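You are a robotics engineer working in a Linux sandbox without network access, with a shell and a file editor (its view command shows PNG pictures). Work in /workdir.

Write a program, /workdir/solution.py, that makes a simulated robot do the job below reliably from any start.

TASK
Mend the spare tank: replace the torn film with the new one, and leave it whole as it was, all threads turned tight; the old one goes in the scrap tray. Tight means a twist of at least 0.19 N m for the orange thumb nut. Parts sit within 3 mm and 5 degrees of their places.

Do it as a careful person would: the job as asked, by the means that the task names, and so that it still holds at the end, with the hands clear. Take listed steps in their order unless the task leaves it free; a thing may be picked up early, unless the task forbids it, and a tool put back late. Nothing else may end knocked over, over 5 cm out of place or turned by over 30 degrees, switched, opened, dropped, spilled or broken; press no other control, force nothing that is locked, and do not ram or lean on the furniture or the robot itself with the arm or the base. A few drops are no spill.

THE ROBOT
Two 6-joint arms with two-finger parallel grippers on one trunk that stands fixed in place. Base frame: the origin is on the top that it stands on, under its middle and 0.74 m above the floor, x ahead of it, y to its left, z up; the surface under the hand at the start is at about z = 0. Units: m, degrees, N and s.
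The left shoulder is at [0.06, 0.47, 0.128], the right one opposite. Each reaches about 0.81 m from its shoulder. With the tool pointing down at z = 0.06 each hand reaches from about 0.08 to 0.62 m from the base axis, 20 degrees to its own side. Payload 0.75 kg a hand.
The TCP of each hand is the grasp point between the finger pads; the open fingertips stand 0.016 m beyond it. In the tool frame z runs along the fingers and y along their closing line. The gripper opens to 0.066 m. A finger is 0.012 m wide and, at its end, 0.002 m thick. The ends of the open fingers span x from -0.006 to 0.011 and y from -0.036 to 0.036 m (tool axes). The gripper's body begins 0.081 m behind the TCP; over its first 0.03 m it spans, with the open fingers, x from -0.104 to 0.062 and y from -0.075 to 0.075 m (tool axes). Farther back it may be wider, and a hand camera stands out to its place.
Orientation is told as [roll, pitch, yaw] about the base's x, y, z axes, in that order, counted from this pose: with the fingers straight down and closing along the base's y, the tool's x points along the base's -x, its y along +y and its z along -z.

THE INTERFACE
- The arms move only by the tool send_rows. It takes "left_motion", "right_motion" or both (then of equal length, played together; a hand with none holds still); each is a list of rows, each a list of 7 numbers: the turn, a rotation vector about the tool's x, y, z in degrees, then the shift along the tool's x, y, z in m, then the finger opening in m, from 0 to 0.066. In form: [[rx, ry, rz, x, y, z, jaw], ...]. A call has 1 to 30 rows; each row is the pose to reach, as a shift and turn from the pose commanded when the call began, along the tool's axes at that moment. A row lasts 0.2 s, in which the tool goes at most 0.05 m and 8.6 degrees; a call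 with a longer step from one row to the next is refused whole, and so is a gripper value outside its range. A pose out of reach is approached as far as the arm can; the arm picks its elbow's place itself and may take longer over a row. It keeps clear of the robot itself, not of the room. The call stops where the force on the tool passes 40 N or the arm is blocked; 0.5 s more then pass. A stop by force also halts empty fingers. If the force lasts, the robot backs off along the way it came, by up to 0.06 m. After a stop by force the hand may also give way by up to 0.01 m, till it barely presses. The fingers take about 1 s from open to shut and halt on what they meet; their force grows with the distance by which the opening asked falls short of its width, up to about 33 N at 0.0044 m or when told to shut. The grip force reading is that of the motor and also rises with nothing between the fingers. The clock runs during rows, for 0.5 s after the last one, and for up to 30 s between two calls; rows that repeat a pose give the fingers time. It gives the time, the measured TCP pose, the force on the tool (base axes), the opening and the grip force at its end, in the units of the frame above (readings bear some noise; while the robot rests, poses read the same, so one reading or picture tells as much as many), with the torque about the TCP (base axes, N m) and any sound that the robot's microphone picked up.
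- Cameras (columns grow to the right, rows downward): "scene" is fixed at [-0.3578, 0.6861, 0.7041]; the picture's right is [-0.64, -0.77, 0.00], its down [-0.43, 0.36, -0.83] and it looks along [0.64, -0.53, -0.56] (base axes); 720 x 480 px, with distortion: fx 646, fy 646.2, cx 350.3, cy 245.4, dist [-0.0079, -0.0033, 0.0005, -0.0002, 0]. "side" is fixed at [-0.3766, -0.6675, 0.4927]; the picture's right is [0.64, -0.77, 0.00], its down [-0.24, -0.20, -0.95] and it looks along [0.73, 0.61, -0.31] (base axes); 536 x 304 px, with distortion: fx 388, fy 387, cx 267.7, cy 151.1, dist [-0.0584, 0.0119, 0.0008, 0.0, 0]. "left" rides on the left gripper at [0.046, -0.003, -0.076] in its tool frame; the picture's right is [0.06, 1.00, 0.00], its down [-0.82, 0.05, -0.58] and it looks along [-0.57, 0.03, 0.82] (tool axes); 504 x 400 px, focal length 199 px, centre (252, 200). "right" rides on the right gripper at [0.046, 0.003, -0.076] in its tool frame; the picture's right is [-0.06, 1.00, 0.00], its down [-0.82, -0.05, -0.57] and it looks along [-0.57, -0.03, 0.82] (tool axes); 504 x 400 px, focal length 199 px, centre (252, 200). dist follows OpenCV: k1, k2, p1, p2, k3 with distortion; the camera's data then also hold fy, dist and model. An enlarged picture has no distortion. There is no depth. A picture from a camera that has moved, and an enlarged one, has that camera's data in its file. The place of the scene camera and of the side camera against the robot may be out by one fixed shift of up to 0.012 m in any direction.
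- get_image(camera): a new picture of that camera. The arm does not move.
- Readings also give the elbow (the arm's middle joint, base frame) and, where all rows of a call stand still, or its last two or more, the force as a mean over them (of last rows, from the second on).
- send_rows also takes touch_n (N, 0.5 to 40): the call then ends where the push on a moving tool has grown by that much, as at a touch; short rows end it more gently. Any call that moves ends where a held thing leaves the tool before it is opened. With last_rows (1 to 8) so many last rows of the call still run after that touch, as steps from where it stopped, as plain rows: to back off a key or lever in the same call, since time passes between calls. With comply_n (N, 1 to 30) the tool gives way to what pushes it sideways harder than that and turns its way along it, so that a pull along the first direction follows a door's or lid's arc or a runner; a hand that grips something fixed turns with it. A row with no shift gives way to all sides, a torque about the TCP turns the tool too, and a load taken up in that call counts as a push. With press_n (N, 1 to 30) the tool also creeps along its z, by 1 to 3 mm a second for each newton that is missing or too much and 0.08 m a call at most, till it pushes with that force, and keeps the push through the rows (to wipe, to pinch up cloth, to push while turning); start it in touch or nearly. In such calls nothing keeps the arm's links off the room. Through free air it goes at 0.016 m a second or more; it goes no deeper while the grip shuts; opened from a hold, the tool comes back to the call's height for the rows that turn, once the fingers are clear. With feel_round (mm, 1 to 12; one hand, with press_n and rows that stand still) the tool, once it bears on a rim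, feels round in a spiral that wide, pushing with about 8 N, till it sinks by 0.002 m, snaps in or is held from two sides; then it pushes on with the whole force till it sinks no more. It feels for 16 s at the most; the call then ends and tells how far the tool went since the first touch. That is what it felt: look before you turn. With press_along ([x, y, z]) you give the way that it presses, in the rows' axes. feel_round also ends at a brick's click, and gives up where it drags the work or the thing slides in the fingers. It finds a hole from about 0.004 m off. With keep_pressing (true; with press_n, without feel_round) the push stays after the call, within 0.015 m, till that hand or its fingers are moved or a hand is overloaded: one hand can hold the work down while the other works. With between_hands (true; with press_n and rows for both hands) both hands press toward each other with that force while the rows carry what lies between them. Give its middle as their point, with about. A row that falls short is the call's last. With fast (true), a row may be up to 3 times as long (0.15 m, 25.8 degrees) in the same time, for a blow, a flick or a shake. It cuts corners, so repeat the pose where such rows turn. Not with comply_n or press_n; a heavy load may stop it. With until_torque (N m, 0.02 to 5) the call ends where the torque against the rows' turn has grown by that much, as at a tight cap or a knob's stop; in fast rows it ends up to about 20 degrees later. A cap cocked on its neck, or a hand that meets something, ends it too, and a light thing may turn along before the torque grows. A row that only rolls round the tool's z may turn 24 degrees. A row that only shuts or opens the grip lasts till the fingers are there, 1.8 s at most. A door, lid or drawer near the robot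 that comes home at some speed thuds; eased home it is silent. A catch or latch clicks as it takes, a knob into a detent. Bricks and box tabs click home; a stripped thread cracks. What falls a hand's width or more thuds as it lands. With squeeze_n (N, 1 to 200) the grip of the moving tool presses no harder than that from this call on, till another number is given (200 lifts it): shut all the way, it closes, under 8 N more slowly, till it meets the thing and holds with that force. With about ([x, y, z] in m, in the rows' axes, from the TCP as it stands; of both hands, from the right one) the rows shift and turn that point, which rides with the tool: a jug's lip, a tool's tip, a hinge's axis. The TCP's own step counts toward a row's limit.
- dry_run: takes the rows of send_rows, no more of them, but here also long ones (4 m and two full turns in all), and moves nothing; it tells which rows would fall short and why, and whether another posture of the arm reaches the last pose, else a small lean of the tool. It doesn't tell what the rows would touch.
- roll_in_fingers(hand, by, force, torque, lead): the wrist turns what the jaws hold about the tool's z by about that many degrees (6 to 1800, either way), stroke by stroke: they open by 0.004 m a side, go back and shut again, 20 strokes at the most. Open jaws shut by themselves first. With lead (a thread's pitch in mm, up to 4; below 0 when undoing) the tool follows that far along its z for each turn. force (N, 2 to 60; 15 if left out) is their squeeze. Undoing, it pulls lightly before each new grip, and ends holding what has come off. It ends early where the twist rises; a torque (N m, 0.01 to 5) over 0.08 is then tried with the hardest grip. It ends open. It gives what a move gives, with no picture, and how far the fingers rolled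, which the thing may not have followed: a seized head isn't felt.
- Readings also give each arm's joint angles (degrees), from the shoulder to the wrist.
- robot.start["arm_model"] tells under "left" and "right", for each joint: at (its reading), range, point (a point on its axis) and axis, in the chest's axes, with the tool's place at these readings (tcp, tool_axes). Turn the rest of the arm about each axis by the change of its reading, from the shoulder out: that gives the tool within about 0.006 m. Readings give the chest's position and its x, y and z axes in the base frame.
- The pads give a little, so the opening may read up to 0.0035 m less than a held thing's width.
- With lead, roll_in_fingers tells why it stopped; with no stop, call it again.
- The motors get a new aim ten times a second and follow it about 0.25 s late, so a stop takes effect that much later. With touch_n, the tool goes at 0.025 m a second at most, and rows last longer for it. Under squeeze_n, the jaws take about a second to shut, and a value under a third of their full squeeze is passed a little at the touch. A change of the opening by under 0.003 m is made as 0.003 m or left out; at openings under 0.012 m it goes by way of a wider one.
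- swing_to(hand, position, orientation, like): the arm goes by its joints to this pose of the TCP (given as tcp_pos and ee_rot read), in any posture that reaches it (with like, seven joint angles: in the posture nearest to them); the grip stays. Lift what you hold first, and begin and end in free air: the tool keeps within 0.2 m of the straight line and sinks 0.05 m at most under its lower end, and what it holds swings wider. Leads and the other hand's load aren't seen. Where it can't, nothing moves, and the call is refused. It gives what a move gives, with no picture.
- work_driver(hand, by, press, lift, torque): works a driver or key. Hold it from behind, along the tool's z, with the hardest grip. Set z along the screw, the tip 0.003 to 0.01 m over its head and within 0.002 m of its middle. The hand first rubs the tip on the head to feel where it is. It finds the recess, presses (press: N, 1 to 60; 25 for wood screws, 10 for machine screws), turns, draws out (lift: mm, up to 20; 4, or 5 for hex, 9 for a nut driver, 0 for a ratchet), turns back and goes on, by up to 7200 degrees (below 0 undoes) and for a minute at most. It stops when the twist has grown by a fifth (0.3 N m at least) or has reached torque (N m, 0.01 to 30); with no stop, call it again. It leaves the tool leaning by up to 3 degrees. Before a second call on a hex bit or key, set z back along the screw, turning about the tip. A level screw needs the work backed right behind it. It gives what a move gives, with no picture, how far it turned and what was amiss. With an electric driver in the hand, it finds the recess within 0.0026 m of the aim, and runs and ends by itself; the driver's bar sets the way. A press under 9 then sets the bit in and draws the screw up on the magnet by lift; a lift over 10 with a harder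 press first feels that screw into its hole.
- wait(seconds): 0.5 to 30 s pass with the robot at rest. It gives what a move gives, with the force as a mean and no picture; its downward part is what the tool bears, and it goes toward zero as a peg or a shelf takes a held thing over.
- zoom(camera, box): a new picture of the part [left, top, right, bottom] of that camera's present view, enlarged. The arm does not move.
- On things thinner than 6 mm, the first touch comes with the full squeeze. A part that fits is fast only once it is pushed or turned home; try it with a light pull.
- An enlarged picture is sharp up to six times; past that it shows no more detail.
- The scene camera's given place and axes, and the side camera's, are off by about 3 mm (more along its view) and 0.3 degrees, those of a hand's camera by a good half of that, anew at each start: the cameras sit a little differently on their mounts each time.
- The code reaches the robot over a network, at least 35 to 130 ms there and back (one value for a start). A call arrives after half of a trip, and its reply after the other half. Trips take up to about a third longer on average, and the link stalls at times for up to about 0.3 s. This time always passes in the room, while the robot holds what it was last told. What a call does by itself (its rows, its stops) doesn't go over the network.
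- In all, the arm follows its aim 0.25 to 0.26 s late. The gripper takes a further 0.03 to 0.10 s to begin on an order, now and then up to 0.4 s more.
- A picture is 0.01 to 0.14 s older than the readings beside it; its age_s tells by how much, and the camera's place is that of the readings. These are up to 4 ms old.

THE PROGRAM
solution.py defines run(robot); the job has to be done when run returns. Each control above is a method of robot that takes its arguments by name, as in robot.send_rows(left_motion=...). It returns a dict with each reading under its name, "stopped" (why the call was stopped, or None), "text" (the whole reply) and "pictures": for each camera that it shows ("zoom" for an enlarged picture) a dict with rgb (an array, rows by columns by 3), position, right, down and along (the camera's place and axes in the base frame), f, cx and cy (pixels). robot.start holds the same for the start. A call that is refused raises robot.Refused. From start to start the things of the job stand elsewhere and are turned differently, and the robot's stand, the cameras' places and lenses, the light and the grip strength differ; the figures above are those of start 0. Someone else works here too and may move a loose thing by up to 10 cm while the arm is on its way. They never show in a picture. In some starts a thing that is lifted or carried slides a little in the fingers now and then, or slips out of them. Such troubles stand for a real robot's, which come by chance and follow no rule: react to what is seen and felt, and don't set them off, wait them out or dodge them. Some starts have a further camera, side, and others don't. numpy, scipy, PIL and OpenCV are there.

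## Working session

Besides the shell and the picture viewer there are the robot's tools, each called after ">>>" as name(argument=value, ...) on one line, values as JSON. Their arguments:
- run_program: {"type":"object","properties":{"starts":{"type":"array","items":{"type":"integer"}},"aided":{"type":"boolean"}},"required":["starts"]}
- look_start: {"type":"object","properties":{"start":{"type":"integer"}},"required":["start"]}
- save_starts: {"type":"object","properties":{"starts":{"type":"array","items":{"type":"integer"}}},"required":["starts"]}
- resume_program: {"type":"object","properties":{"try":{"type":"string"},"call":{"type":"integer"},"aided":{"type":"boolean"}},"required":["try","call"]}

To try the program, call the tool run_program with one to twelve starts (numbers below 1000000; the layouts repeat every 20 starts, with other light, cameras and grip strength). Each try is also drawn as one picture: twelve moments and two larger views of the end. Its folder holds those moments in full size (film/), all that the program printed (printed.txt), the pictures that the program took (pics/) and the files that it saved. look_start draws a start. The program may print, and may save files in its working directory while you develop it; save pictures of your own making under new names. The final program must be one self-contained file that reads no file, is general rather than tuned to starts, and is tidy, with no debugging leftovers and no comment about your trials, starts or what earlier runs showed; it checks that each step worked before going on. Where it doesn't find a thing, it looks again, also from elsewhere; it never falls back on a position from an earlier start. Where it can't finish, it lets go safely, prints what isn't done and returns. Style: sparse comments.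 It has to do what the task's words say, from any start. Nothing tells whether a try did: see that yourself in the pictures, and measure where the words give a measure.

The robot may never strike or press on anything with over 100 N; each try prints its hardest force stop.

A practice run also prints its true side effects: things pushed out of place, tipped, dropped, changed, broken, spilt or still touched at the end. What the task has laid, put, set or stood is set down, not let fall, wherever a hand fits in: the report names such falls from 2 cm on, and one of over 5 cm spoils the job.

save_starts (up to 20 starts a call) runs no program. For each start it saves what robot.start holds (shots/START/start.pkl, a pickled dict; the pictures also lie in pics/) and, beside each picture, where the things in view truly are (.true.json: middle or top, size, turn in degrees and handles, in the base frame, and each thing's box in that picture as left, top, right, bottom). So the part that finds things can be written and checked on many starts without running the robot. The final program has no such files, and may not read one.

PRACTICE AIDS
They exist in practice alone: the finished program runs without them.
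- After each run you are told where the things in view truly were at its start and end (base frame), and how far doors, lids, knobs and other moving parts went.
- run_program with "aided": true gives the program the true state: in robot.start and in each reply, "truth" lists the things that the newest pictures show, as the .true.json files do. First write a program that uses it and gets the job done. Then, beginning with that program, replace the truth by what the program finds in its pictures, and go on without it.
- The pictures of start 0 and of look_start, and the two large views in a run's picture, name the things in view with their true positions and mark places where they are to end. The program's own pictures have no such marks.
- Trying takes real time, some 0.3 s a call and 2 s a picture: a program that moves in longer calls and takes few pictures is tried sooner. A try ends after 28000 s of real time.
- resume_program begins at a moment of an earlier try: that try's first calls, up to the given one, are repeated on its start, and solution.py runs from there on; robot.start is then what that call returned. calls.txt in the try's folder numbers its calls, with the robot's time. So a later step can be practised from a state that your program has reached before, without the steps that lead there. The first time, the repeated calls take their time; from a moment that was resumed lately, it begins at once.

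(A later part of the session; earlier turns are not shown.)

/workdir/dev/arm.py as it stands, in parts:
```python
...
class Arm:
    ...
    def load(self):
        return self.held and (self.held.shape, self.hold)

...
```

>>> run_program(starts=[436,437,438,439,440,441,442,443,444,445,446,447])

```text
start 436: the program ran to its end; ended at 1354 s after 718 calls; force stops 0; side effects: none; picture: runs/039_start436/film.png
truly, at the start (base frame, m): new film middle [0.207, -0.18, 0.014], turned -118.0 degrees; red gasket middle [0.19, 0.06, 0.021], turned -90.0 degrees; black tank rim middle [0.19, 0.06, 0.025], turned -90.0 degrees; orange thumb nut middle [0.141, 0.136, 0.042], turned -90.0 degrees; orange thumb nut middle [0.142, -0.015, 0.042], turned -90.0 degrees; orange thumb nut middle [0.238, 0.136, 0.042], turned -90.0 degrees; orange thumb nut middle [0.239, -0.015, 0.042], turned -90.0 degrees; torn film middle [0.19, 0.06, 0.018], turned -90.0 degrees; scrap top [0.315, 0.43, 0.004], turned -90.0 degrees; leaflet middle [0.453, 0.06, 0.133], turned -90.0 degrees; wooden rest middle [0.3, -0.28, 0.004], turned -90.0 degrees; steel bottom plate middle [0.19, 0.06, 0.024], turned -90.0 degrees; scrap tray middle [0.315, 0.43, 0.015], turned -90.0 degrees
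truly, at the end (base frame, m): new film middle [0.19, 0.059, 0.018], turned -90.0 degrees; red gasket middle [0.189, 0.059, 0.021], turned -90.0 degrees; black tank rim middle [0.19, 0.059, 0.025], turned -90.0 degrees; orange thumb nut middle [0.142, 0.136, 0.042], turned -146.0 degrees; orange thumb nut middle [0.141, -0.015, 0.042], turned -125.0 degrees; orange thumb nut middle [0.239, 0.135, 0.042], turned -98.0 degrees; orange thumb nut middle [0.238, -0.016, 0.042], turned -138.0 degrees; torn film middle [0.314, 0.427, 0.014], turned -90.0 degrees; scrap top [0.315, 0.43, 0.004], turned -90.0 degrees; wooden rest middle [0.3, -0.28, 0.004], turned -90.0 degrees; scrap tray middle [0.315, 0.43, 0.015], turned -90.0 degrees; steel bottom plate middle [0.19, 0.06, 0.024], turned -90.0 degrees; leaflet middle [0.453, 0.06, 0.133], turned -90.0 degrees
The tank is mended and the torn film lies in the scrap tray.

start 437: the program ran to its end; ended at 1422 s after 778 calls; force stops 0; side effects: none; picture: runs/039_start437/film.png
truly, at the start (base frame, m): new film middle [0.187, -0.276, 0.01], turned -42.0 degrees; red gasket middle [0.29, 0.06, 0.021], turned -90.0 degrees; black tank rim middle [0.29, 0.06, 0.025], turned -90.0 degrees; orange thumb nut middle [0.241, 0.136, 0.042], turned -90.0 degrees; orange thumb nut middle [0.242, -0.015, 0.042], turned -90.0 degrees; orange thumb nut middle [0.338, 0.136, 0.042], turned -90.0 degrees; orange thumb nut middle [0.339, -0.015, 0.042], turned -90.0 degrees; torn film middle [0.29, 0.06, 0.018], turned -90.0 degrees; scrap top [0.415, 0.43, 0.004], turned -90.0 degrees; steel bottom plate middle [0.29, 0.06, 0.024], turned -90.0 degrees; leaflet middle [0.529, 0.056, 0.133], turned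 -86.0 degrees; wooden rest middle [0.4, -0.28, 0.004], turned -90.0 degrees; scrap tray middle [0.415, 0.43, 0.015], turned -90.0 degrees
truly, at the end (base frame, m): new film middle [0.289, 0.059, 0.018], turned -90.0 degrees; red gasket middle [0.289, 0.061, 0.021], turned -90.0 degrees; black tank rim middle [0.289, 0.06, 0.025], turned -90.0 degrees; orange thumb nut middle [0.241, 0.135, 0.042], turned -146.0 degrees; orange thumb nut middle [0.241, -0.016, 0.042], turned -79.0 degrees; orange thumb nut middle [0.338, 0.135, 0.042], turned -167.0 degrees; orange thumb nut middle [0.338, -0.016, 0.042], turned -106.0 degrees; torn film middle [0.416, 0.43, 0.014], turned -90.0 degrees; scrap top [0.415, 0.43, 0.004], turned -90.0 degrees; wooden rest middle [0.4, -0.28, 0.004], turned -90.0 degrees; scrap tray middle [0.415, 0.43, 0.015], turned -90.0 degrees; steel bottom plate middle [0.29, 0.06, 0.024], turned -90.0 degrees
The tank is mended and the torn film lies in the scrap tray.

start 438: the program ran to its end; ended at 1407 s after 776 calls; force stops 0; side effects: none; picture: runs/039_start438/film.png
truly, at the start (base frame, m): new film middle [0.119, -0.207, 0.01], turned -148.0 degrees; red gasket middle [0.19, 0.06, 0.021], turned -90.0 degrees; black tank rim middle [0.19, 0.06, 0.025], turned -90.0 degrees; orange thumb nut middle [0.141, 0.136, 0.042], turned -90.0 degrees; orange thumb nut middle [0.142, -0.015, 0.042], turned -90.0 degrees; orange thumb nut middle [0.238, 0.136, 0.042], turned -90.0 degrees; orange thumb nut middle [0.239, -0.015, 0.042], turned -90.0 degrees; torn film middle [0.19, 0.06, 0.018], turned -90.0 degrees; scrap top [0.315, 0.43, 0.004], turned -90.0 degrees; leaflet middle [0.424, 0.028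, 0.133], turned -88.0 degrees; steel bottom plate middle [0.19, 0.06, 0.024], turned -90.0 degrees; wooden rest middle [0.3, -0.28, 0.004], turned -90.0 degrees; scrap tray middle [0.315, 0.43, 0.015], turned -90.0 degrees
truly, at the end (base frame, m): new film middle [0.191, 0.06, 0.018], turned 90.0 degrees; red gasket middle [0.191, 0.059, 0.021], turned -90.0 degrees; black tank rim middle [0.191, 0.059, 0.025], turned -90.0 degrees; orange thumb nut middle [0.142, 0.135, 0.042], turned -135.0 degrees; orange thumb nut middle [0.141, -0.016, 0.042], turned -101.0 degrees; orange thumb nut middle [0.239, 0.135, 0.042], turned -148.0 degrees; orange thumb nut middle [0.238, -0.016, 0.042], turned -154.0 degrees; torn film middle [0.313, 0.431, 0.014], turned -90.0 degrees; scrap top [0.315, 0.43, 0.004], turned -90.0 degrees; wooden rest middle [0.3, -0.28, 0.004], turned -90.0 degrees; scrap tray middle [0.315, 0.43, 0.015], turned -90.0 degrees; steel bottom plate middle [0.19, 0.06, 0.024], turned -90.0 degrees; leaflet middle [0.424, 0.028, 0.133], turned -88.0 degrees
The tank is mended and the torn film lies in the scrap tray.

start 439: the program ran to its end; ended at 1451 s after 807 calls; force stops 0; side effects: none; picture: runs/039_start439/film.png
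truly, at the start (base frame, m): new film middle [0.252, -0.32, 0.01], turned -46.0 degrees; red gasket middle [0.34, 0.01, 0.021], turned -90.0 degrees; black tank rim middle [0.34, 0.01, 0.025], turned -90.0 degrees; orange thumb nut middle [0.291, 0.086, 0.042], turned -90.0 degrees; orange thumb nut middle [0.292, -0.065, 0.042], turned -90.0 degrees; orange thumb nut middle [0.388, 0.086, 0.042], turned -90.0 degrees; orange thumb nut middle [0.389, -0.065, 0.042], turned -90.0 degrees; torn film middle [0.34, 0.01, 0.018], turned -90.0 degrees; scrap top [0.465, 0.38, 0.004], turned -90.0 degrees; steel bottom plate middle [0.34, 0.01, 0.024], turned -90.0 degrees; leaflet middle [0.602, 0.01, 0.133], turned -91.0 degrees; wooden rest middle [0.45, -0.33, 0.004], turned -90.0 degrees; scrap tray middle [0.465, 0.38, 0.015], turned -90.0 degrees
truly, at the end (base frame, m): new film middle [0.34, 0.01, 0.018], turned -90.0 degrees; red gasket middle [0.339, 0.009, 0.021], turned -90.0 degrees; black tank rim middle [0.339, 0.009, 0.025], turned -90.0 degrees; orange thumb nut middle [0.291, 0.085, 0.042], turned -96.0 degrees; orange thumb nut middle [0.291, -0.066, 0.042], turned -61.0 degrees; orange thumb nut middle [0.388, 0.085, 0.042], turned -95.0 degrees; orange thumb nut middle [0.388, -0.066, 0.042], turned -167.0 degrees; torn film middle [0.466, 0.377, 0.014], turned -90.0 degrees; scrap top [0.465, 0.38, 0.004], turned -90.0 degrees; wooden rest middle [0.45, -0.33, 0.004], turned -90.0 degrees; scrap tray middle [0.465, 0.38, 0.015], turned -90.0 degrees; steel bottom plate middle [0.34, 0.01, 0.024], turned -90.0 degrees
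Trying again: the new film slipped out of the fingers.
The tank is mended and the torn film lies in the scrap tray.

start 440: the program ran to its end; ended at 1362 s after 706 calls; force stops 0; side effects: none; picture: runs/039_start440/film.png
truly, at the start (base frame, m): new film middle [0.47, -0.322, 0.01], turned 95.0 degrees; red gasket middle [0.24, 0.06, 0.021], turned -90.0 degrees; black tank rim middle [0.24, 0.06, 0.025], turned -90.0 degrees; orange thumb nut middle [0.191, 0.136, 0.042], turned -90.0 degrees; orange thumb nut middle [0.192, -0.015, 0.042], turned -90.0 degrees; orange thumb nut middle [0.288, 0.136, 0.042], turned -90.0 degrees; orange thumb nut middle [0.289, -0.015, 0.042], turned -90.0 degrees; torn film middle [0.24, 0.06, 0.018], turned -90.0 degrees; scrap top [0.365, 0.43, 0.004], turned -90.0 degrees; leaflet middle [0.449, 0.053, 0.133], turned -87.0 degrees; steel bottom plate middle [0.24, 0.06, 0.024], turned -90.0 degrees; wooden rest middle [0.35, -0.28, 0.004], turned -90.0 degrees; scrap tray middle [0.365, 0.43, 0.015], turned -90.0 degrees
truly, at the end (base frame, m): new film middle [0.24, 0.061, 0.018], turned 90.0 degrees; red gasket middle [0.24, 0.06, 0.021], turned -90.0 degrees; black tank rim middle [0.24, 0.06, 0.025], turned -90.0 degrees; orange thumb nut middle [0.191, 0.135, 0.042], turned -95.0 degrees; orange thumb nut middle [0.191, -0.016, 0.042], turned -105.0 degrees; orange thumb nut middle [0.288, 0.135, 0.042], turned -110.0 degrees; orange thumb nut middle [0.288, -0.016, 0.042], turned -138.0 degrees; torn film middle [0.366, 0.43, 0.014], turned -89.0 degrees; scrap top [0.365, 0.43, 0.004], turned -90.0 degrees; wooden rest middle [0.35, -0.28, 0.004], turned -90.0 degrees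; scrap tray middle [0.365, 0.43, 0.015], turned -90.0 degrees; steel bottom plate middle [0.24, 0.06, 0.024], turned -90.0 degrees; leaflet middle [0.449, 0.053, 0.133], turned -87.0 degrees
The tank is mended and the torn film lies in the scrap tray.

start 441: the program ran to its end; ended at 1421 s after 761 calls; force stops 0; side effects: none; picture: runs/039_start441/film.png
truly, at the start (base frame, m): new film middle [0.369, -0.35, 0.016], turned -167.0 degrees; red gasket middle [0.24, 0.01, 0.021], turned -90.0 degrees; black tank rim middle [0.24, 0.01, 0.025], turned -90.0 degrees; orange thumb nut middle [0.191, 0.086, 0.042], turned -90.0 degrees; orange thumb nut middle [0.191, -0.065, 0.042], turned -90.0 degrees; orange thumb nut middle [0.288, 0.086, 0.042], turned -90.0 degrees; orange thumb nut middle [0.288, -0.065, 0.042], turned -90.0 degrees; torn film middle [0.24, 0.01, 0.018], turned -90.0 degrees; scrap top [0.365, 0.38, 0.004], turned -90.0 degrees; leaflet middle [0.496, -0.011, 0.133], turned -94.0 degrees; steel bottom plate middle [0.24, 0.01, 0.024], turned -90.0 degrees; wooden rest middle [0.35, -0.33, 0.004], turned -90.0 degrees; scrap tray middle [0.365, 0.38, 0.015], turned -90.0 degrees
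truly, at the end (base frame, m): new film middle [0.24, 0.009, 0.018], turned -91.0 degrees; red gasket middle [0.24, 0.01, 0.021], turned -90.0 degrees; black tank rim middle [0.24, 0.01, 0.025], turned -91.0 degrees; orange thumb nut middle [0.192, 0.086, 0.042], turned -107.0 degrees; orange thumb nut middle [0.191, -0.065, 0.042], turned -85.0 degrees; orange thumb nut middle [0.289, 0.085, 0.042], turned -138.0 degrees; orange thumb nut middle [0.288, -0.066, 0.042], turned -106.0 degrees; torn film middle [0.367, 0.378, 0.014], turned -90.0 degrees; scrap top [0.365, 0.38, 0.004], turned -90.0 degrees; wooden rest middle [0.35, -0.33, 0.004], turned -90.0 degrees; scrap tray middle [0.365, 0.38, 0.015], turned -90.0 degrees; steel bottom plate middle [0.24, 0.01, 0.024], turned -90.0 degrees
The tank is mended and the torn film lies in the scrap tray.

start 442: the program ran to its end; ended at 1431 s after 749 calls; force stops 0; side effects: none; picture: runs/039_start442/film.png
truly, at the start (base frame, m): new film middle [0.195, -0.148, 0.014], turned 61.0 degrees; red gasket middle [0.19, 0.11, 0.021], turned -90.0 degrees; black tank rim middle [0.19, 0.11, 0.025], turned -90.0 degrees; orange thumb nut middle [0.141, 0.186, 0.042], turned -90.0 degrees; orange thumb nut middle [0.141, 0.035, 0.042], turned -90.0 degrees; orange thumb nut middle [0.238, 0.186, 0.042], turned -90.0 degrees; orange thumb nut middle [0.238, 0.035, 0.042], turned -90.0 degrees; torn film middle [0.19, 0.11, 0.018], turned -90.0 degrees; scrap top [0.315, 0.48, 0.004], turned -90.0 degrees; leaflet middle [0.424, 0.082, 0.133], turned -87.0 degrees; steel bottom plate middle [0.19, 0.11, 0.024], turned -90.0 degrees; wooden rest middle [0.3, -0.23, 0.004], turned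 -90.0 degrees; scrap tray middle [0.315, 0.48, 0.015], turned -90.0 degrees
truly, at the end (base frame, m): new film middle [0.19, 0.11, 0.018], turned 90.0 degrees; red gasket middle [0.189, 0.111, 0.021], turned -90.0 degrees; black tank rim middle [0.19, 0.11, 0.025], turned -90.0 degrees; orange thumb nut middle [0.142, 0.186, 0.042], turned 155.0 degrees; orange thumb nut middle [0.141, 0.035, 0.042], turned 174.0 degrees; orange thumb nut middle [0.239, 0.185, 0.042], turned -158.0 degrees; orange thumb nut middle [0.238, 0.034, 0.042], turned -114.0 degrees; torn film middle [0.316, 0.479, 0.014], turned -90.0 degrees; scrap top [0.315, 0.48, 0.004], turned -90.0 degrees; wooden rest middle [0.3, -0.23, 0.004], turned -90.0 degrees; scrap tray middle [0.315, 0.48, 0.015], turned -90.0 degrees; steel bottom plate middle [0.19, 0.11, 0.024], turned -90.0 degrees; leaflet middle [0.424, 0.082, 0.133], turned -87.0 degrees
Trying again: the nut slipped out of the fingers.
Trying again: the fingers missed the nut.
The tank is mended and the torn film lies in the scrap tray.

start 443: the program ran to its end; ended at 1407 s after 752 calls; force stops 0; side effects: none; picture: runs/039_start443/film.png
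truly, at the start (base frame, m): new film middle [0.084, -0.252, 0.015], turned 10.0 degrees; red gasket middle [0.14, 0.01, 0.021], turned -90.0 degrees; black tank rim middle [0.14, 0.01, 0.025], turned -90.0 degrees; orange thumb nut middle [0.091, 0.086, 0.042], turned -90.0 degrees; orange thumb nut middle [0.092, -0.065, 0.042], turned -90.0 degrees; orange thumb nut middle [0.188, 0.086, 0.042], turned -90.0 degrees; orange thumb nut middle [0.189, -0.065, 0.042], turned -90.0 degrees; torn film middle [0.14, 0.01, 0.018], turned -90.0 degrees; scrap top [0.265, 0.38, 0.004], turned -90.0 degrees; leaflet middle [0.387, 0.001, 0.133], turned -93.0 degrees; scrap tray middle [0.265, 0.38, 0.015], turned -90.0 degrees; steel bottom plate middle [0.14, 0.01, 0.024], turned -90.0 degrees; wooden rest middle [0.186, -0.3, 0.004], turned -86.0 degrees
truly, at the end (base frame, m): new film middle [0.14, 0.011, 0.018], turned -90.0 degrees; red gasket middle [0.14, 0.01, 0.021], turned -90.0 degrees; black tank rim middle [0.14, 0.01, 0.025], turned -90.0 degrees; orange thumb nut middle [0.092, 0.086, 0.042], turned -127.0 degrees; orange thumb nut middle [0.091, -0.065, 0.042], turned 151.0 degrees; orange thumb nut middle [0.189, 0.085, 0.042], turned -120.0 degrees; orange thumb nut middle [0.188, -0.066, 0.042], turned -163.0 degrees; torn film middle [0.26, 0.377, 0.014], turned -91.0 degrees; scrap top [0.265, 0.38, 0.004], turned -90.0 degrees; wooden rest middle [0.186, -0.3, 0.004], turned -86.0 degrees; scrap tray middle [0.265, 0.38, 0.015], turned -90.0 degrees; leaflet middle [0.387, 0.001, 0.133], turned -93.0 degrees; steel bottom plate middle [0.14, 0.01, 0.024], turned -90.0 degrees
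Trying again: the nut is not where it was.
The tank is mended and the torn film lies in the scrap tray.

start 444: the program ran to its end; ended at 1532 s after 845 calls; force stops 0; side effects: none; picture: runs/039_start444/film.png
truly, at the start (base frame, m): new film middle [0.258, -0.429, 0.017], turned 95.0 degrees; red gasket middle [0.14, 0.01, 0.021], turned -90.0 degrees; black tank rim middle [0.14, 0.01, 0.025], turned -90.0 degrees; orange thumb nut middle [0.091, 0.086, 0.042], turned -90.0 degrees; orange thumb nut middle [0.092, -0.065, 0.042], turned -90.0 degrees; orange thumb nut middle [0.188, 0.086, 0.042], turned -90.0 degrees; orange thumb nut middle [0.189, -0.065, 0.042], turned -90.0 degrees; torn film middle [0.14, 0.01, 0.018], turned -90.0 degrees; scrap top [0.265, 0.38, 0.004], turned -90.0 degrees; leaflet middle [0.379, -0.009, 0.133], turned -94.0 degrees; wooden rest middle [0.25, -0.33, 0.004], turned -90.0 degrees; steel bottom plate middle [0.14, 0.01, 0.024], turned -90.0 degrees; scrap tray middle [0.265, 0.38, 0.015], turned -90.0 degrees
truly, at the end (base frame, m): new film middle [0.14, 0.009, 0.018], turned 90.0 degrees; red gasket middle [0.139, 0.009, 0.021], turned -90.0 degrees; black tank rim middle [0.14, 0.01, 0.025], turned -90.0 degrees; orange thumb nut middle [0.092, 0.085, 0.042], turned -45.0 degrees; orange thumb nut middle [0.091, -0.066, 0.042], turned 137.0 degrees; orange thumb nut middle [0.189, 0.085, 0.042], turned -150.0 degrees; orange thumb nut middle [0.188, -0.066, 0.042], turned -124.0 degrees; torn film middle [0.263, 0.378, 0.014], turned -90.0 degrees; scrap top [0.265, 0.38, 0.004], turned -90.0 degrees; wooden rest middle [0.25, -0.33, 0.004], turned -90.0 degrees; scrap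 tray middle [0.265, 0.38, 0.015], turned -90.0 degrees; leaflet middle [0.379, -0.009, 0.133], turned -94.0 degrees; steel bottom plate middle [0.14, 0.01, 0.024], turned -90.0 degrees
The tank is mended and the torn film lies in the scrap tray.

start 445: the program ran to its end; ended at 1738 s after 902 calls; force stops 1, the hardest at 47 N; side effects: none; picture: runs/039_start445/film.png
truly, at the start (base frame, m): new film middle [0.051, -0.244, 0.01], turned 167.0 degrees; red gasket middle [0.14, -0.04, 0.021], turned -90.0 degrees; black tank rim middle [0.14, -0.04, 0.025], turned -90.0 degrees; orange thumb nut middle [0.091, 0.036, 0.042], turned -90.0 degrees; orange thumb nut middle [0.091, -0.115, 0.042], turned -90.0 degrees; orange thumb nut middle [0.188, 0.036, 0.042], turned -90.0 degrees; orange thumb nut middle [0.188, -0.115, 0.042], turned -90.0 degrees; torn film middle [0.14, -0.04, 0.018], turned -90.0 degrees; scrap top [0.265, 0.33, 0.004], turned -90.0 degrees; leaflet middle [0.401, -0.053, 0.133], turned -93.0 degrees; steel bottom plate middle [0.14, -0.04, 0.024], turned -90.0 degrees; wooden rest middle [0.25, -0.38, 0.004], turned -90.0 degrees; scrap tray middle [0.265, 0.33, 0.015], turned -90.0 degrees
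truly, at the end (base frame, m): new film middle [0.14, -0.039, 0.018], turned 90.0 degrees; red gasket middle [0.14, -0.04, 0.021], turned -90.0 degrees; black tank rim middle [0.141, -0.04, 0.025], turned -90.0 degrees; orange thumb nut middle [0.092, 0.035, 0.042], turned 37.0 degrees; orange thumb nut middle [0.091, -0.116, 0.042], turned -57.0 degrees; orange thumb nut middle [0.189, 0.035, 0.042], turned -123.0 degrees; orange thumb nut middle [0.188, -0.116, 0.042], turned -150.0 degrees; torn film middle [0.269, 0.33, 0.014], turned -89.0 degrees; scrap top [0.265, 0.33, 0.004], turned -90.0 degrees; wooden rest middle [0.25, -0.38, 0.004], turned -90.0 degrees; scrap tray middle [0.265, 0.33, 0.015], turned -90.0 degrees; steel bottom plate middle [0.14, -0.04, 0.024], turned -90.0 degrees; leaflet middle [0.401, -0.053, 0.133], turned -93.0 degrees
Trying again: the left arm was stopped: stopped in row 3 (left hand): the force on the tool passed its limit at 47 N (the readings are from after the stop); the commanded pose is now the measured one.
Trying again: the nut sticks on the studs.
Trying again: the nut is not where it was.
The tank is mended and the torn film lies in the scrap tray.

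start 446: the program ran to its end; ended at 1529 s after 870 calls; force stops 0; side effects: none; picture: runs/039_start446/film.png
truly, at the start (base frame, m): new film middle [0.049, -0.204, 0.01], turned 10.0 degrees; red gasket middle [0.14, 0.06, 0.021], turned -90.0 degrees; black tank rim middle [0.14, 0.06, 0.025], turned -90.0 degrees; orange thumb nut middle [0.091, 0.136, 0.042], turned -90.0 degrees; orange thumb nut middle [0.092, -0.015, 0.042], turned -90.0 degrees; orange thumb nut middle [0.188, 0.136, 0.042], turned -90.0 degrees; orange thumb nut middle [0.189, -0.015, 0.042], turned -90.0 degrees; torn film middle [0.14, 0.06, 0.018], turned -90.0 degrees; scrap top [0.265, 0.43, 0.004], turned -90.0 degrees; leaflet middle [0.393, 0.063, 0.133], turned -93.0 degrees; scrap tray middle [0.265, 0.43, 0.015], turned -90.0 degrees; steel bottom plate middle [0.14, 0.06, 0.024], turned -90.0 degrees; wooden rest middle [0.25, -0.28, 0.004], turned -90.0 degrees
truly, at the end (base frame, m): new film middle [0.14, 0.06, 0.018], turned -90.0 degrees; red gasket middle [0.14, 0.06, 0.021], turned -91.0 degrees; black tank rim middle [0.14, 0.06, 0.025], turned -90.0 degrees; orange thumb nut middle [0.092, 0.136, 0.042], turned -159.0 degrees; orange thumb nut middle [0.091, -0.015, 0.042], turned -163.0 degrees; orange thumb nut middle [0.189, 0.135, 0.042], turned -107.0 degrees; orange thumb nut middle [0.188, -0.016, 0.042], turned -152.0 degrees; torn film middle [0.263, 0.427, 0.014], turned -91.0 degrees; scrap top [0.265, 0.43, 0.004], turned -90.0 degrees; wooden rest middle [0.25, -0.28, 0.004], turned -90.0 degrees; scrap tray middle [0.265, 0.43, 0.015], turned -90.0 degrees; leaflet middle [0.393, 0.063, 0.133], turned -93.0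 degrees; steel bottom plate middle [0.14, 0.06, 0.024], turned -90.0 degrees
Trying again: the nut is not where it was.
The tank is mended and the torn film lies in the scrap tray.

start 447: the program ran to its end; ended at 1374 s after 758 calls; force stops 0; side effects: none; picture: runs/039_start447/film.png
truly, at the start (base frame, m): new film middle [0.287, -0.284, 0.018], turned -75.0 degrees; red gasket middle [0.24, 0.11, 0.021], turned -90.0 degrees; black tank rim middle [0.24, 0.11, 0.025], turned -90.0 degrees; orange thumb nut middle [0.191, 0.186, 0.042], turned -90.0 degrees; orange thumb nut middle [0.191, 0.035, 0.042], turned -90.0 degrees; orange thumb nut middle [0.288, 0.186, 0.042], turned -90.0 degrees; orange thumb nut middle [0.288, 0.035, 0.042], turned -90.0 degrees; torn film middle [0.24, 0.11, 0.018], turned -90.0 degrees; scrap top [0.365, 0.48, 0.004], turned -90.0 degrees; leaflet middle [0.463, 0.113, 0.133], turned -91.0 degrees; steel bottom plate middle [0.24, 0.11, 0.024], turned -90.0 degrees; wooden rest middle [0.324, -0.297, 0.004], turned -109.0 degrees; scrap tray middle [0.365, 0.48, 0.015], turned -90.0 degrees
truly, at the end (base frame, m): new film middle [0.24, 0.11, 0.018], turned -90.0 degrees; red gasket middle [0.24, 0.111, 0.021], turned -90.0 degrees; black tank rim middle [0.239, 0.111, 0.025], turned -90.0 degrees; orange thumb nut middle [0.191, 0.186, 0.042], turned -149.0 degrees; orange thumb nut middle [0.191, 0.035, 0.042], turned -142.0 degrees; orange thumb nut middle [0.288, 0.186, 0.042], turned -149.0 degrees; orange thumb nut middle [0.288, 0.035, 0.042], turned -112.0 degrees; torn film middle [0.362, 0.475, 0.014], turned -91.0 degrees; scrap top [0.365, 0.48, 0.004], turned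 -90.0 degrees; wooden rest middle [0.324, -0.297, 0.004], turned -109.0 degrees; scrap tray middle [0.365, 0.48, 0.015], turned -90.0 degrees; steel bottom plate middle [0.24, 0.111, 0.024], turned -90.0 degrees; leaflet middle [0.463, 0.113, 0.133], turned -91.0 degrees
The tank is mended and the torn film lies in the scrap tray.
```

```bash
cd /workdir; cat > dev/t41.py <<'E'
import glob,sys,json,numpy as np
from scipy.spatial.transform import Rotation as R
d=glob.glob('/workdir/runs/'+sys.argv[1]+'*')[0]; a,b=int(sys.argv[2]),int(sys.argv[3])
calls=[l.split() for l in open(d+'/calls.txt')]
pics=sorted((f.split('/')[-1][:-4] for f in glob.glob(d+'/pics/*.png') if not f.split('/')[-1].startswith('000')),key=lambda p:int(p.split('_')[0]))
m=dict(zip([c[0] for c in calls if c[-1] in('get_image','zoom')],pics)); n=0
for c in calls[a-1:b]:
    if c[0] not in m: n+=1; continue
    p=m[c[0]]; j=json.load(open(f'{d}/pics/{p}.json')); s=''
    if p.split('_')[1] in('left','right'):
        g=1 if 'left' in p else -1
        M=R.from_matrix(np.array([[0.0595*g,0.9982,0],[-0.8165,0.0487*g,-0.575],[-0.574,0.034*g,0.818]]).T).as_matrix()
        T=np.array([j['right'],j['down'],j['along']]).T@M.T; x=np.array(j['position'])-T@np.array([0.046,-0.003*g,-0.076])
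        s='%d %d %d y%d'%(*np.round(x*1000),R.from_matrix(T@np.diag([-1,1,-1])).as_euler('xyz',degrees=True)[2])
    print(f'+{n} #{c[0]} {float(c[1]):.0f}s {p} {s}',end=' | '); n=0
E
python3 dev/t41.py 039_start445 1 260 | cut -c1-4500
```

```text
+2 #3 5s 004_zoom  | +2 #6 9s 007_zoom  | +0 #7 9s 008_scene  | +0 #8 9s 009_side  | +1 #10 12s 011_right 151 -117 196 y0 | +0 #11 15s 012_right 151 -116 196 y0 | +1 #13 17s 015_right 156 -106 131 y-2 | +0 #14 19s 016_right 155 -107 130 y-2 | +0 #15 21s 017_scene  | +0 #16 22s 018_side  | +0 #17 22s 019_left 196 353 230 y0 | +0 #18 22s 020_right 155 -107 130 y-2 | +1 #20 25s 022_scene  | +0 #21 25s 023_side  | +1 #23 44s 026_left 150 35 195 y0 | +0 #24 47s 027_left 150 35 195 y0 | +1 #26 49s 029_left 152 30 127 y2 | +0 #27 50s 030_left 152 30 126 y2 | +1 #29 54s 033_left 259 339 268 y5 | +0 #30 56s 034_scene  | +0 #31 56s 035_side  | +0 #32 56s 036_left 258 339 269 y5 | +0 #33 56s 037_right 199 -348 235 y-1 | +1 #35 58s 039_scene  | +0 #36 58s 040_side  | +1 #38 65s 043_right 54 -253 220 y75 | +1 #40 71s 046_right 93 -112 95 y-37 | +3 #44 76s 051_right 95 -112 81 y-36 | +12 #57 143s 072_zoom  | +2 #60 147s 076_right 94 -111 79 y-36 | +2 #63 153s 080_right 226 -207 94 y53 | +6 #70 163s 088_right 229 -204 58 y53 | +2 #73 171s 091_right 190 -112 94 y-51 | +2 #76 174s 095_right 192 -112 81 y-51 | +12 #89 242s 113_zoom  | +2 #92 246s 117_right 189 -112 77 y-51 | +3 #96 252s 121_right -86 -119 91 y-6 | +5 #102 262s 128_right -89 -113 59 y-6 | +4 #107 277s 134_left 192 39 87 y169 | +4 #112 284s 139_left 191 39 77 y169 | +13 #126 352s 157_zoom  | +2 #129 356s 160_left 189 39 74 y169 | +2 #132 361s 163_left 192 136 90 y-145 | +4 #137 368s 169_left 191 136 58 y-145 | +2 #140 376s 172_left 90 41 91 y-42 | +2 #143 380s 175_left 94 38 75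 y-42 | +25 #169 472s 205_zoom  | +2 #172 476s 208_left 94 39 72 y-42 | +2 #175 480s 211_left 97 137 88 y-42 | +5 #181 488s 218_left 97 134 57 y-42 | +2 #184 494s 221_left 190 -10 90 y-86 | +3 #188 499s 225_left 191 -11 59 y-87 | +3 #192 506s 229_left 190 -10 37 y-87 | +1 #194 508s 232_left 191 -12 42 y-87 | +1 #196 510s 234_left 190 -10 44 y-87 | +1 #198 512s 236_left 190 -10 48 y-87 | +1 #200 514s 238_left 191 -12 58 y-87 | +1 #202 516s 240_left 190 -10 62 y-87 | +1 #204 518s 242_left 190 -10 69 y-87 | +1 #206 520s 244_left 191 -10 75 y-87 | +3 #210 530s 248_left -102 183 88 y-87 | +4 #215 538s 254_left -107 176 57 y-88 | +3 #219 546s 258_left 208 -39 93 y-87 | +3 #223 550s 262_left 208 -36 55 y-86 | +4 #228 561s 267_left 206 -36 73 y-87 | +3 #232 571s 272_left -86 207 105 y-87 | +1 #234 574s 274_left -86 152 89 y-87 | +4 #239 581s 279_left -84 150 76 y-87 | +3 #243 589s 283_left 142 56 87 y2 | +1 #245 591s 285_left 142 58 53 y2 | +4 #250 601s 291_left 138 59 77 y2 | +2 #253 606s 294_left 215 424 110 y2 | +1 #255 608s 296_left 261 426 84 y2 | 
```

View /workdir/runs/039_start445/film.png

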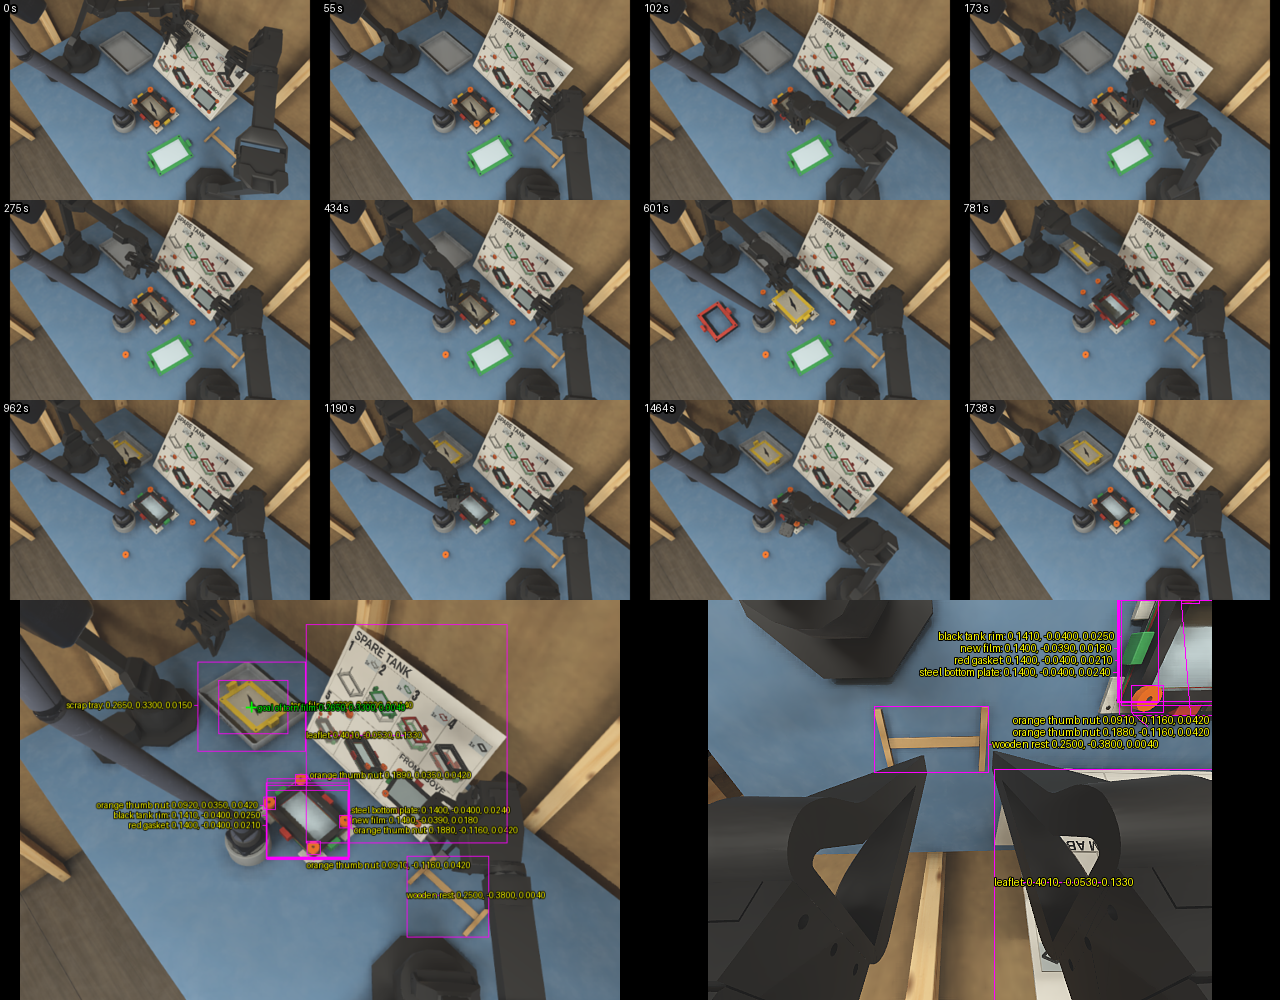

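```bash
cd /workdir; cmp solution.py old/final_d.py && echo same; wc -l solution.py; ls; ls -d */039* tries/039* 2>/dev/null | head -20; cat dev/t41.py
```

```text
same
1832 solution.py
__pycache__
dev
old
pics
runs
shots
solution.py
start0
tab.py
runs/039_start436
runs/039_start437
runs/039_start438
runs/039_start439
runs/039_start440
runs/039_start441
runs/039_start442
runs/039_start443
runs/039_start444
runs/039_start445
runs/039_start446
runs/039_start447
import glob,sys,json,numpy as np
from scipy.spatial.transform import Rotation as R
d=glob.glob('/workdir/runs/'+sys.argv[1]+'*')[0]; a,b=int(sys.argv[2]),int(sys.argv[3])
calls=[l.split() for l in open(d+'/calls.txt')]
pics=sorted((f.split('/')[-1][:-4] for f in glob.glob(d+'/pics/*.png') if not f.split('/')[-1].startswith('000')),key=lambda p:int(p.split('_')[0]))
m=dict(zip([c[0] for c in calls if c[-1] in('get_image','zoom')],pics)); n=0
for c in calls[a-1:b]:
    if c[0] not in m: n+=1; continue
    p=m[c[0]]; j=json.load(open(f'{d}/pics/{p}.json')); s=''
    if p.split('_')[1] in('left','right'):
        g=1 if 'left' in p else -1
        M=R.from_matrix(np.array([[0.0595*g,0.9982,0],[-0.8165,0.0487*g,-0.575],[-0.574,0.034*g,0.818]]).T).as_matrix()
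        T=np.array([j['right'],j['down'],j['along']]).T@M.T; x=np.array(j['position'])-T@np.array([0.046,-0.003*g,-0.076])
        s='%d %d %d y%d'%(*np.round(x*1000),R.from_matrix(T@np.diag([-1,1,-1])).as_euler('xyz',degrees=True)[2])
    print(f'+{n} #{c[0]} {float(c[1]):.0f}s {p} {s}',end=' | '); n=0
```

```bash
cd /workdir; cat runs/039_start445/printed.txt; wc -l runs/039_start445/calls.txt; head -5 runs/039_start445/calls.txt; python3 dev/t41.py 039_start445 380 700
```

```text
Trying again: the left arm was stopped: stopped in row 3 (left hand): the force on the tool passed its limit at 47 N (the readings are from after the stop); the commanded pose is now the measured one.
Trying again: the nut sticks on the studs.
Trying again: the nut is not where it was.
The tank is mended and the torn film lies in the scrap tray.
902 runs/039_start445/calls.txt
1 2.2 s send_rows
2 5.3 s send_rows
3 5.3 s zoom
4 7.2 s send_rows
5 9.0 s send_rows
+1 #381 793s 427_left 189 -12 71 y-87 | +4 #386 798s 432_left 190 -12 70 y-87 | +3 #390 803s 436_left 190 -12 58 y-87 | +1 #392 805s 438_left 190 -12 51 y-87 | +1 #394 807s 440_left 190 -12 42 y-87 | +1 #396 809s 442_left 191 -12 34 y-87 | +3 #400 814s 446_left 191 -12 70 y-87 | +2 #403 822s 450_left 193 133 93 y-42 | +4 #408 828s 455_left 192 138 40 y-42 | +3 #412 832s 459_left 192 138 43 y-42 | +4 #417 840s 464_left 193 138 37 y-42 | +3 #421 845s 468_left 207 21 78 y-42 | +0 #422 846s 469_zoom  | +4 #427 852s 474_zoom  | +1 #429 855s 476_zoom  | +2 #432 858s 479_left 191 40 96 y-42 | +1 #434 864s 481_left 189 38 98 y49 | +3 #438 868s 486_left 191 39 83 y49 | +3 #442 874s 490_zoom  | +6 #449 893s 497_zoom  | +8 #458 920s 507_zoom  | +4 #463 943s 512_zoom  | +13 #477 959s 526_left 96 135 91 y2 | +4 #482 965s 532_left 98 135 43 y2 | +4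 #487 970s 537_left 96 134 44 y2 | +2 #490 973s 540_left 96 137 42 y2 | +4 #495 981s 545_left 97 136 37 y2 | +3 #499 986s 549_left 119 40 77 y2 | +0 #500 987s 550_zoom  | +4 #505 993s 555_zoom  | +3 #509 998s 559_zoom  | +2 #512 1002s 562_left 94 38 96 y1 | +1 #514 1007s 564_left 93 38 97 y77 | +2 #517 1010s 567_left 94 39 82 y77 | +3 #521 1016s 572_zoom  | +6 #528 1033s 579_zoom  | +2 #531 1036s 582_zoom  | +6 #538 1054s 589_zoom  | +2 #541 1060s 592_zoom  | +6 #548 1078s 600_zoom  | +2 #551 1083s 603_zoom  | +2 #554 1086s 606_zoom  | +4 #559 1097s 611_left 150 35 194 y1 | +0 #560 1099s 612_left 150 34 194 y1 | +1 #562 1101s 614_left 148 30 129 y2 | +0 #563 1102s 615_left 148 30 129 y2 | +0 #564 1102s 616_left 148 31 129 y2 | +1 #566 1109s 618_left 93 39 94 y-122 | +4 #571 1115s 623_left 94 37 77 y-122 | +13 #585 1176s 638_zoom  | +2 #588 1179s 641_left 94 40 57 y-122 | +1 #590 1182s 643_left 95 40 58 y-122 | +1 #592 1184s 645_left 95 40 58 y-122 | +7 #600 1197s 654_left 106 39 219 y-177 | +0 #601 1198s 655_left 107 39 220 y-177 | +1 #603 1200s 657_left 108 39 111 y-177 | +0 #604 1202s 658_left 108 39 111 y-177 | +0 #605 1202s 659_zoom  | +2 #608 1208s 662_left 93 39 100 y-122 | +1 #610 1210s 664_left 93 40 83 y-122 | +2 #613 1218s 667_zoom  | +2 #616 1222s 670_left 94 41 70 y-122 | +4 #621 1234s 675_left 104 59 73 y57 | +0 #622 1235s 676_zoom  | +4 #627 1240s 681_zoom  | +4 #632 1246s 686_zoom  | +5 #638 1253s 693_zoom  | +2 #641 1256s 696_left 94 40 90 y57 | +1 #643 1260s 698_left 92 38 97 y76 | +3 #647 1264s 702_left 92 39 81 y77 | +11 #659 1288s 714_zoom  | +8 #668 1305s 723_zoom  | +2 #671 1308s 726_zoom  | +6 #678 1322s 734_zoom  | +8 #687 1344s 743_zoom  | +8 #696 1367s 752_zoom  | 
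```

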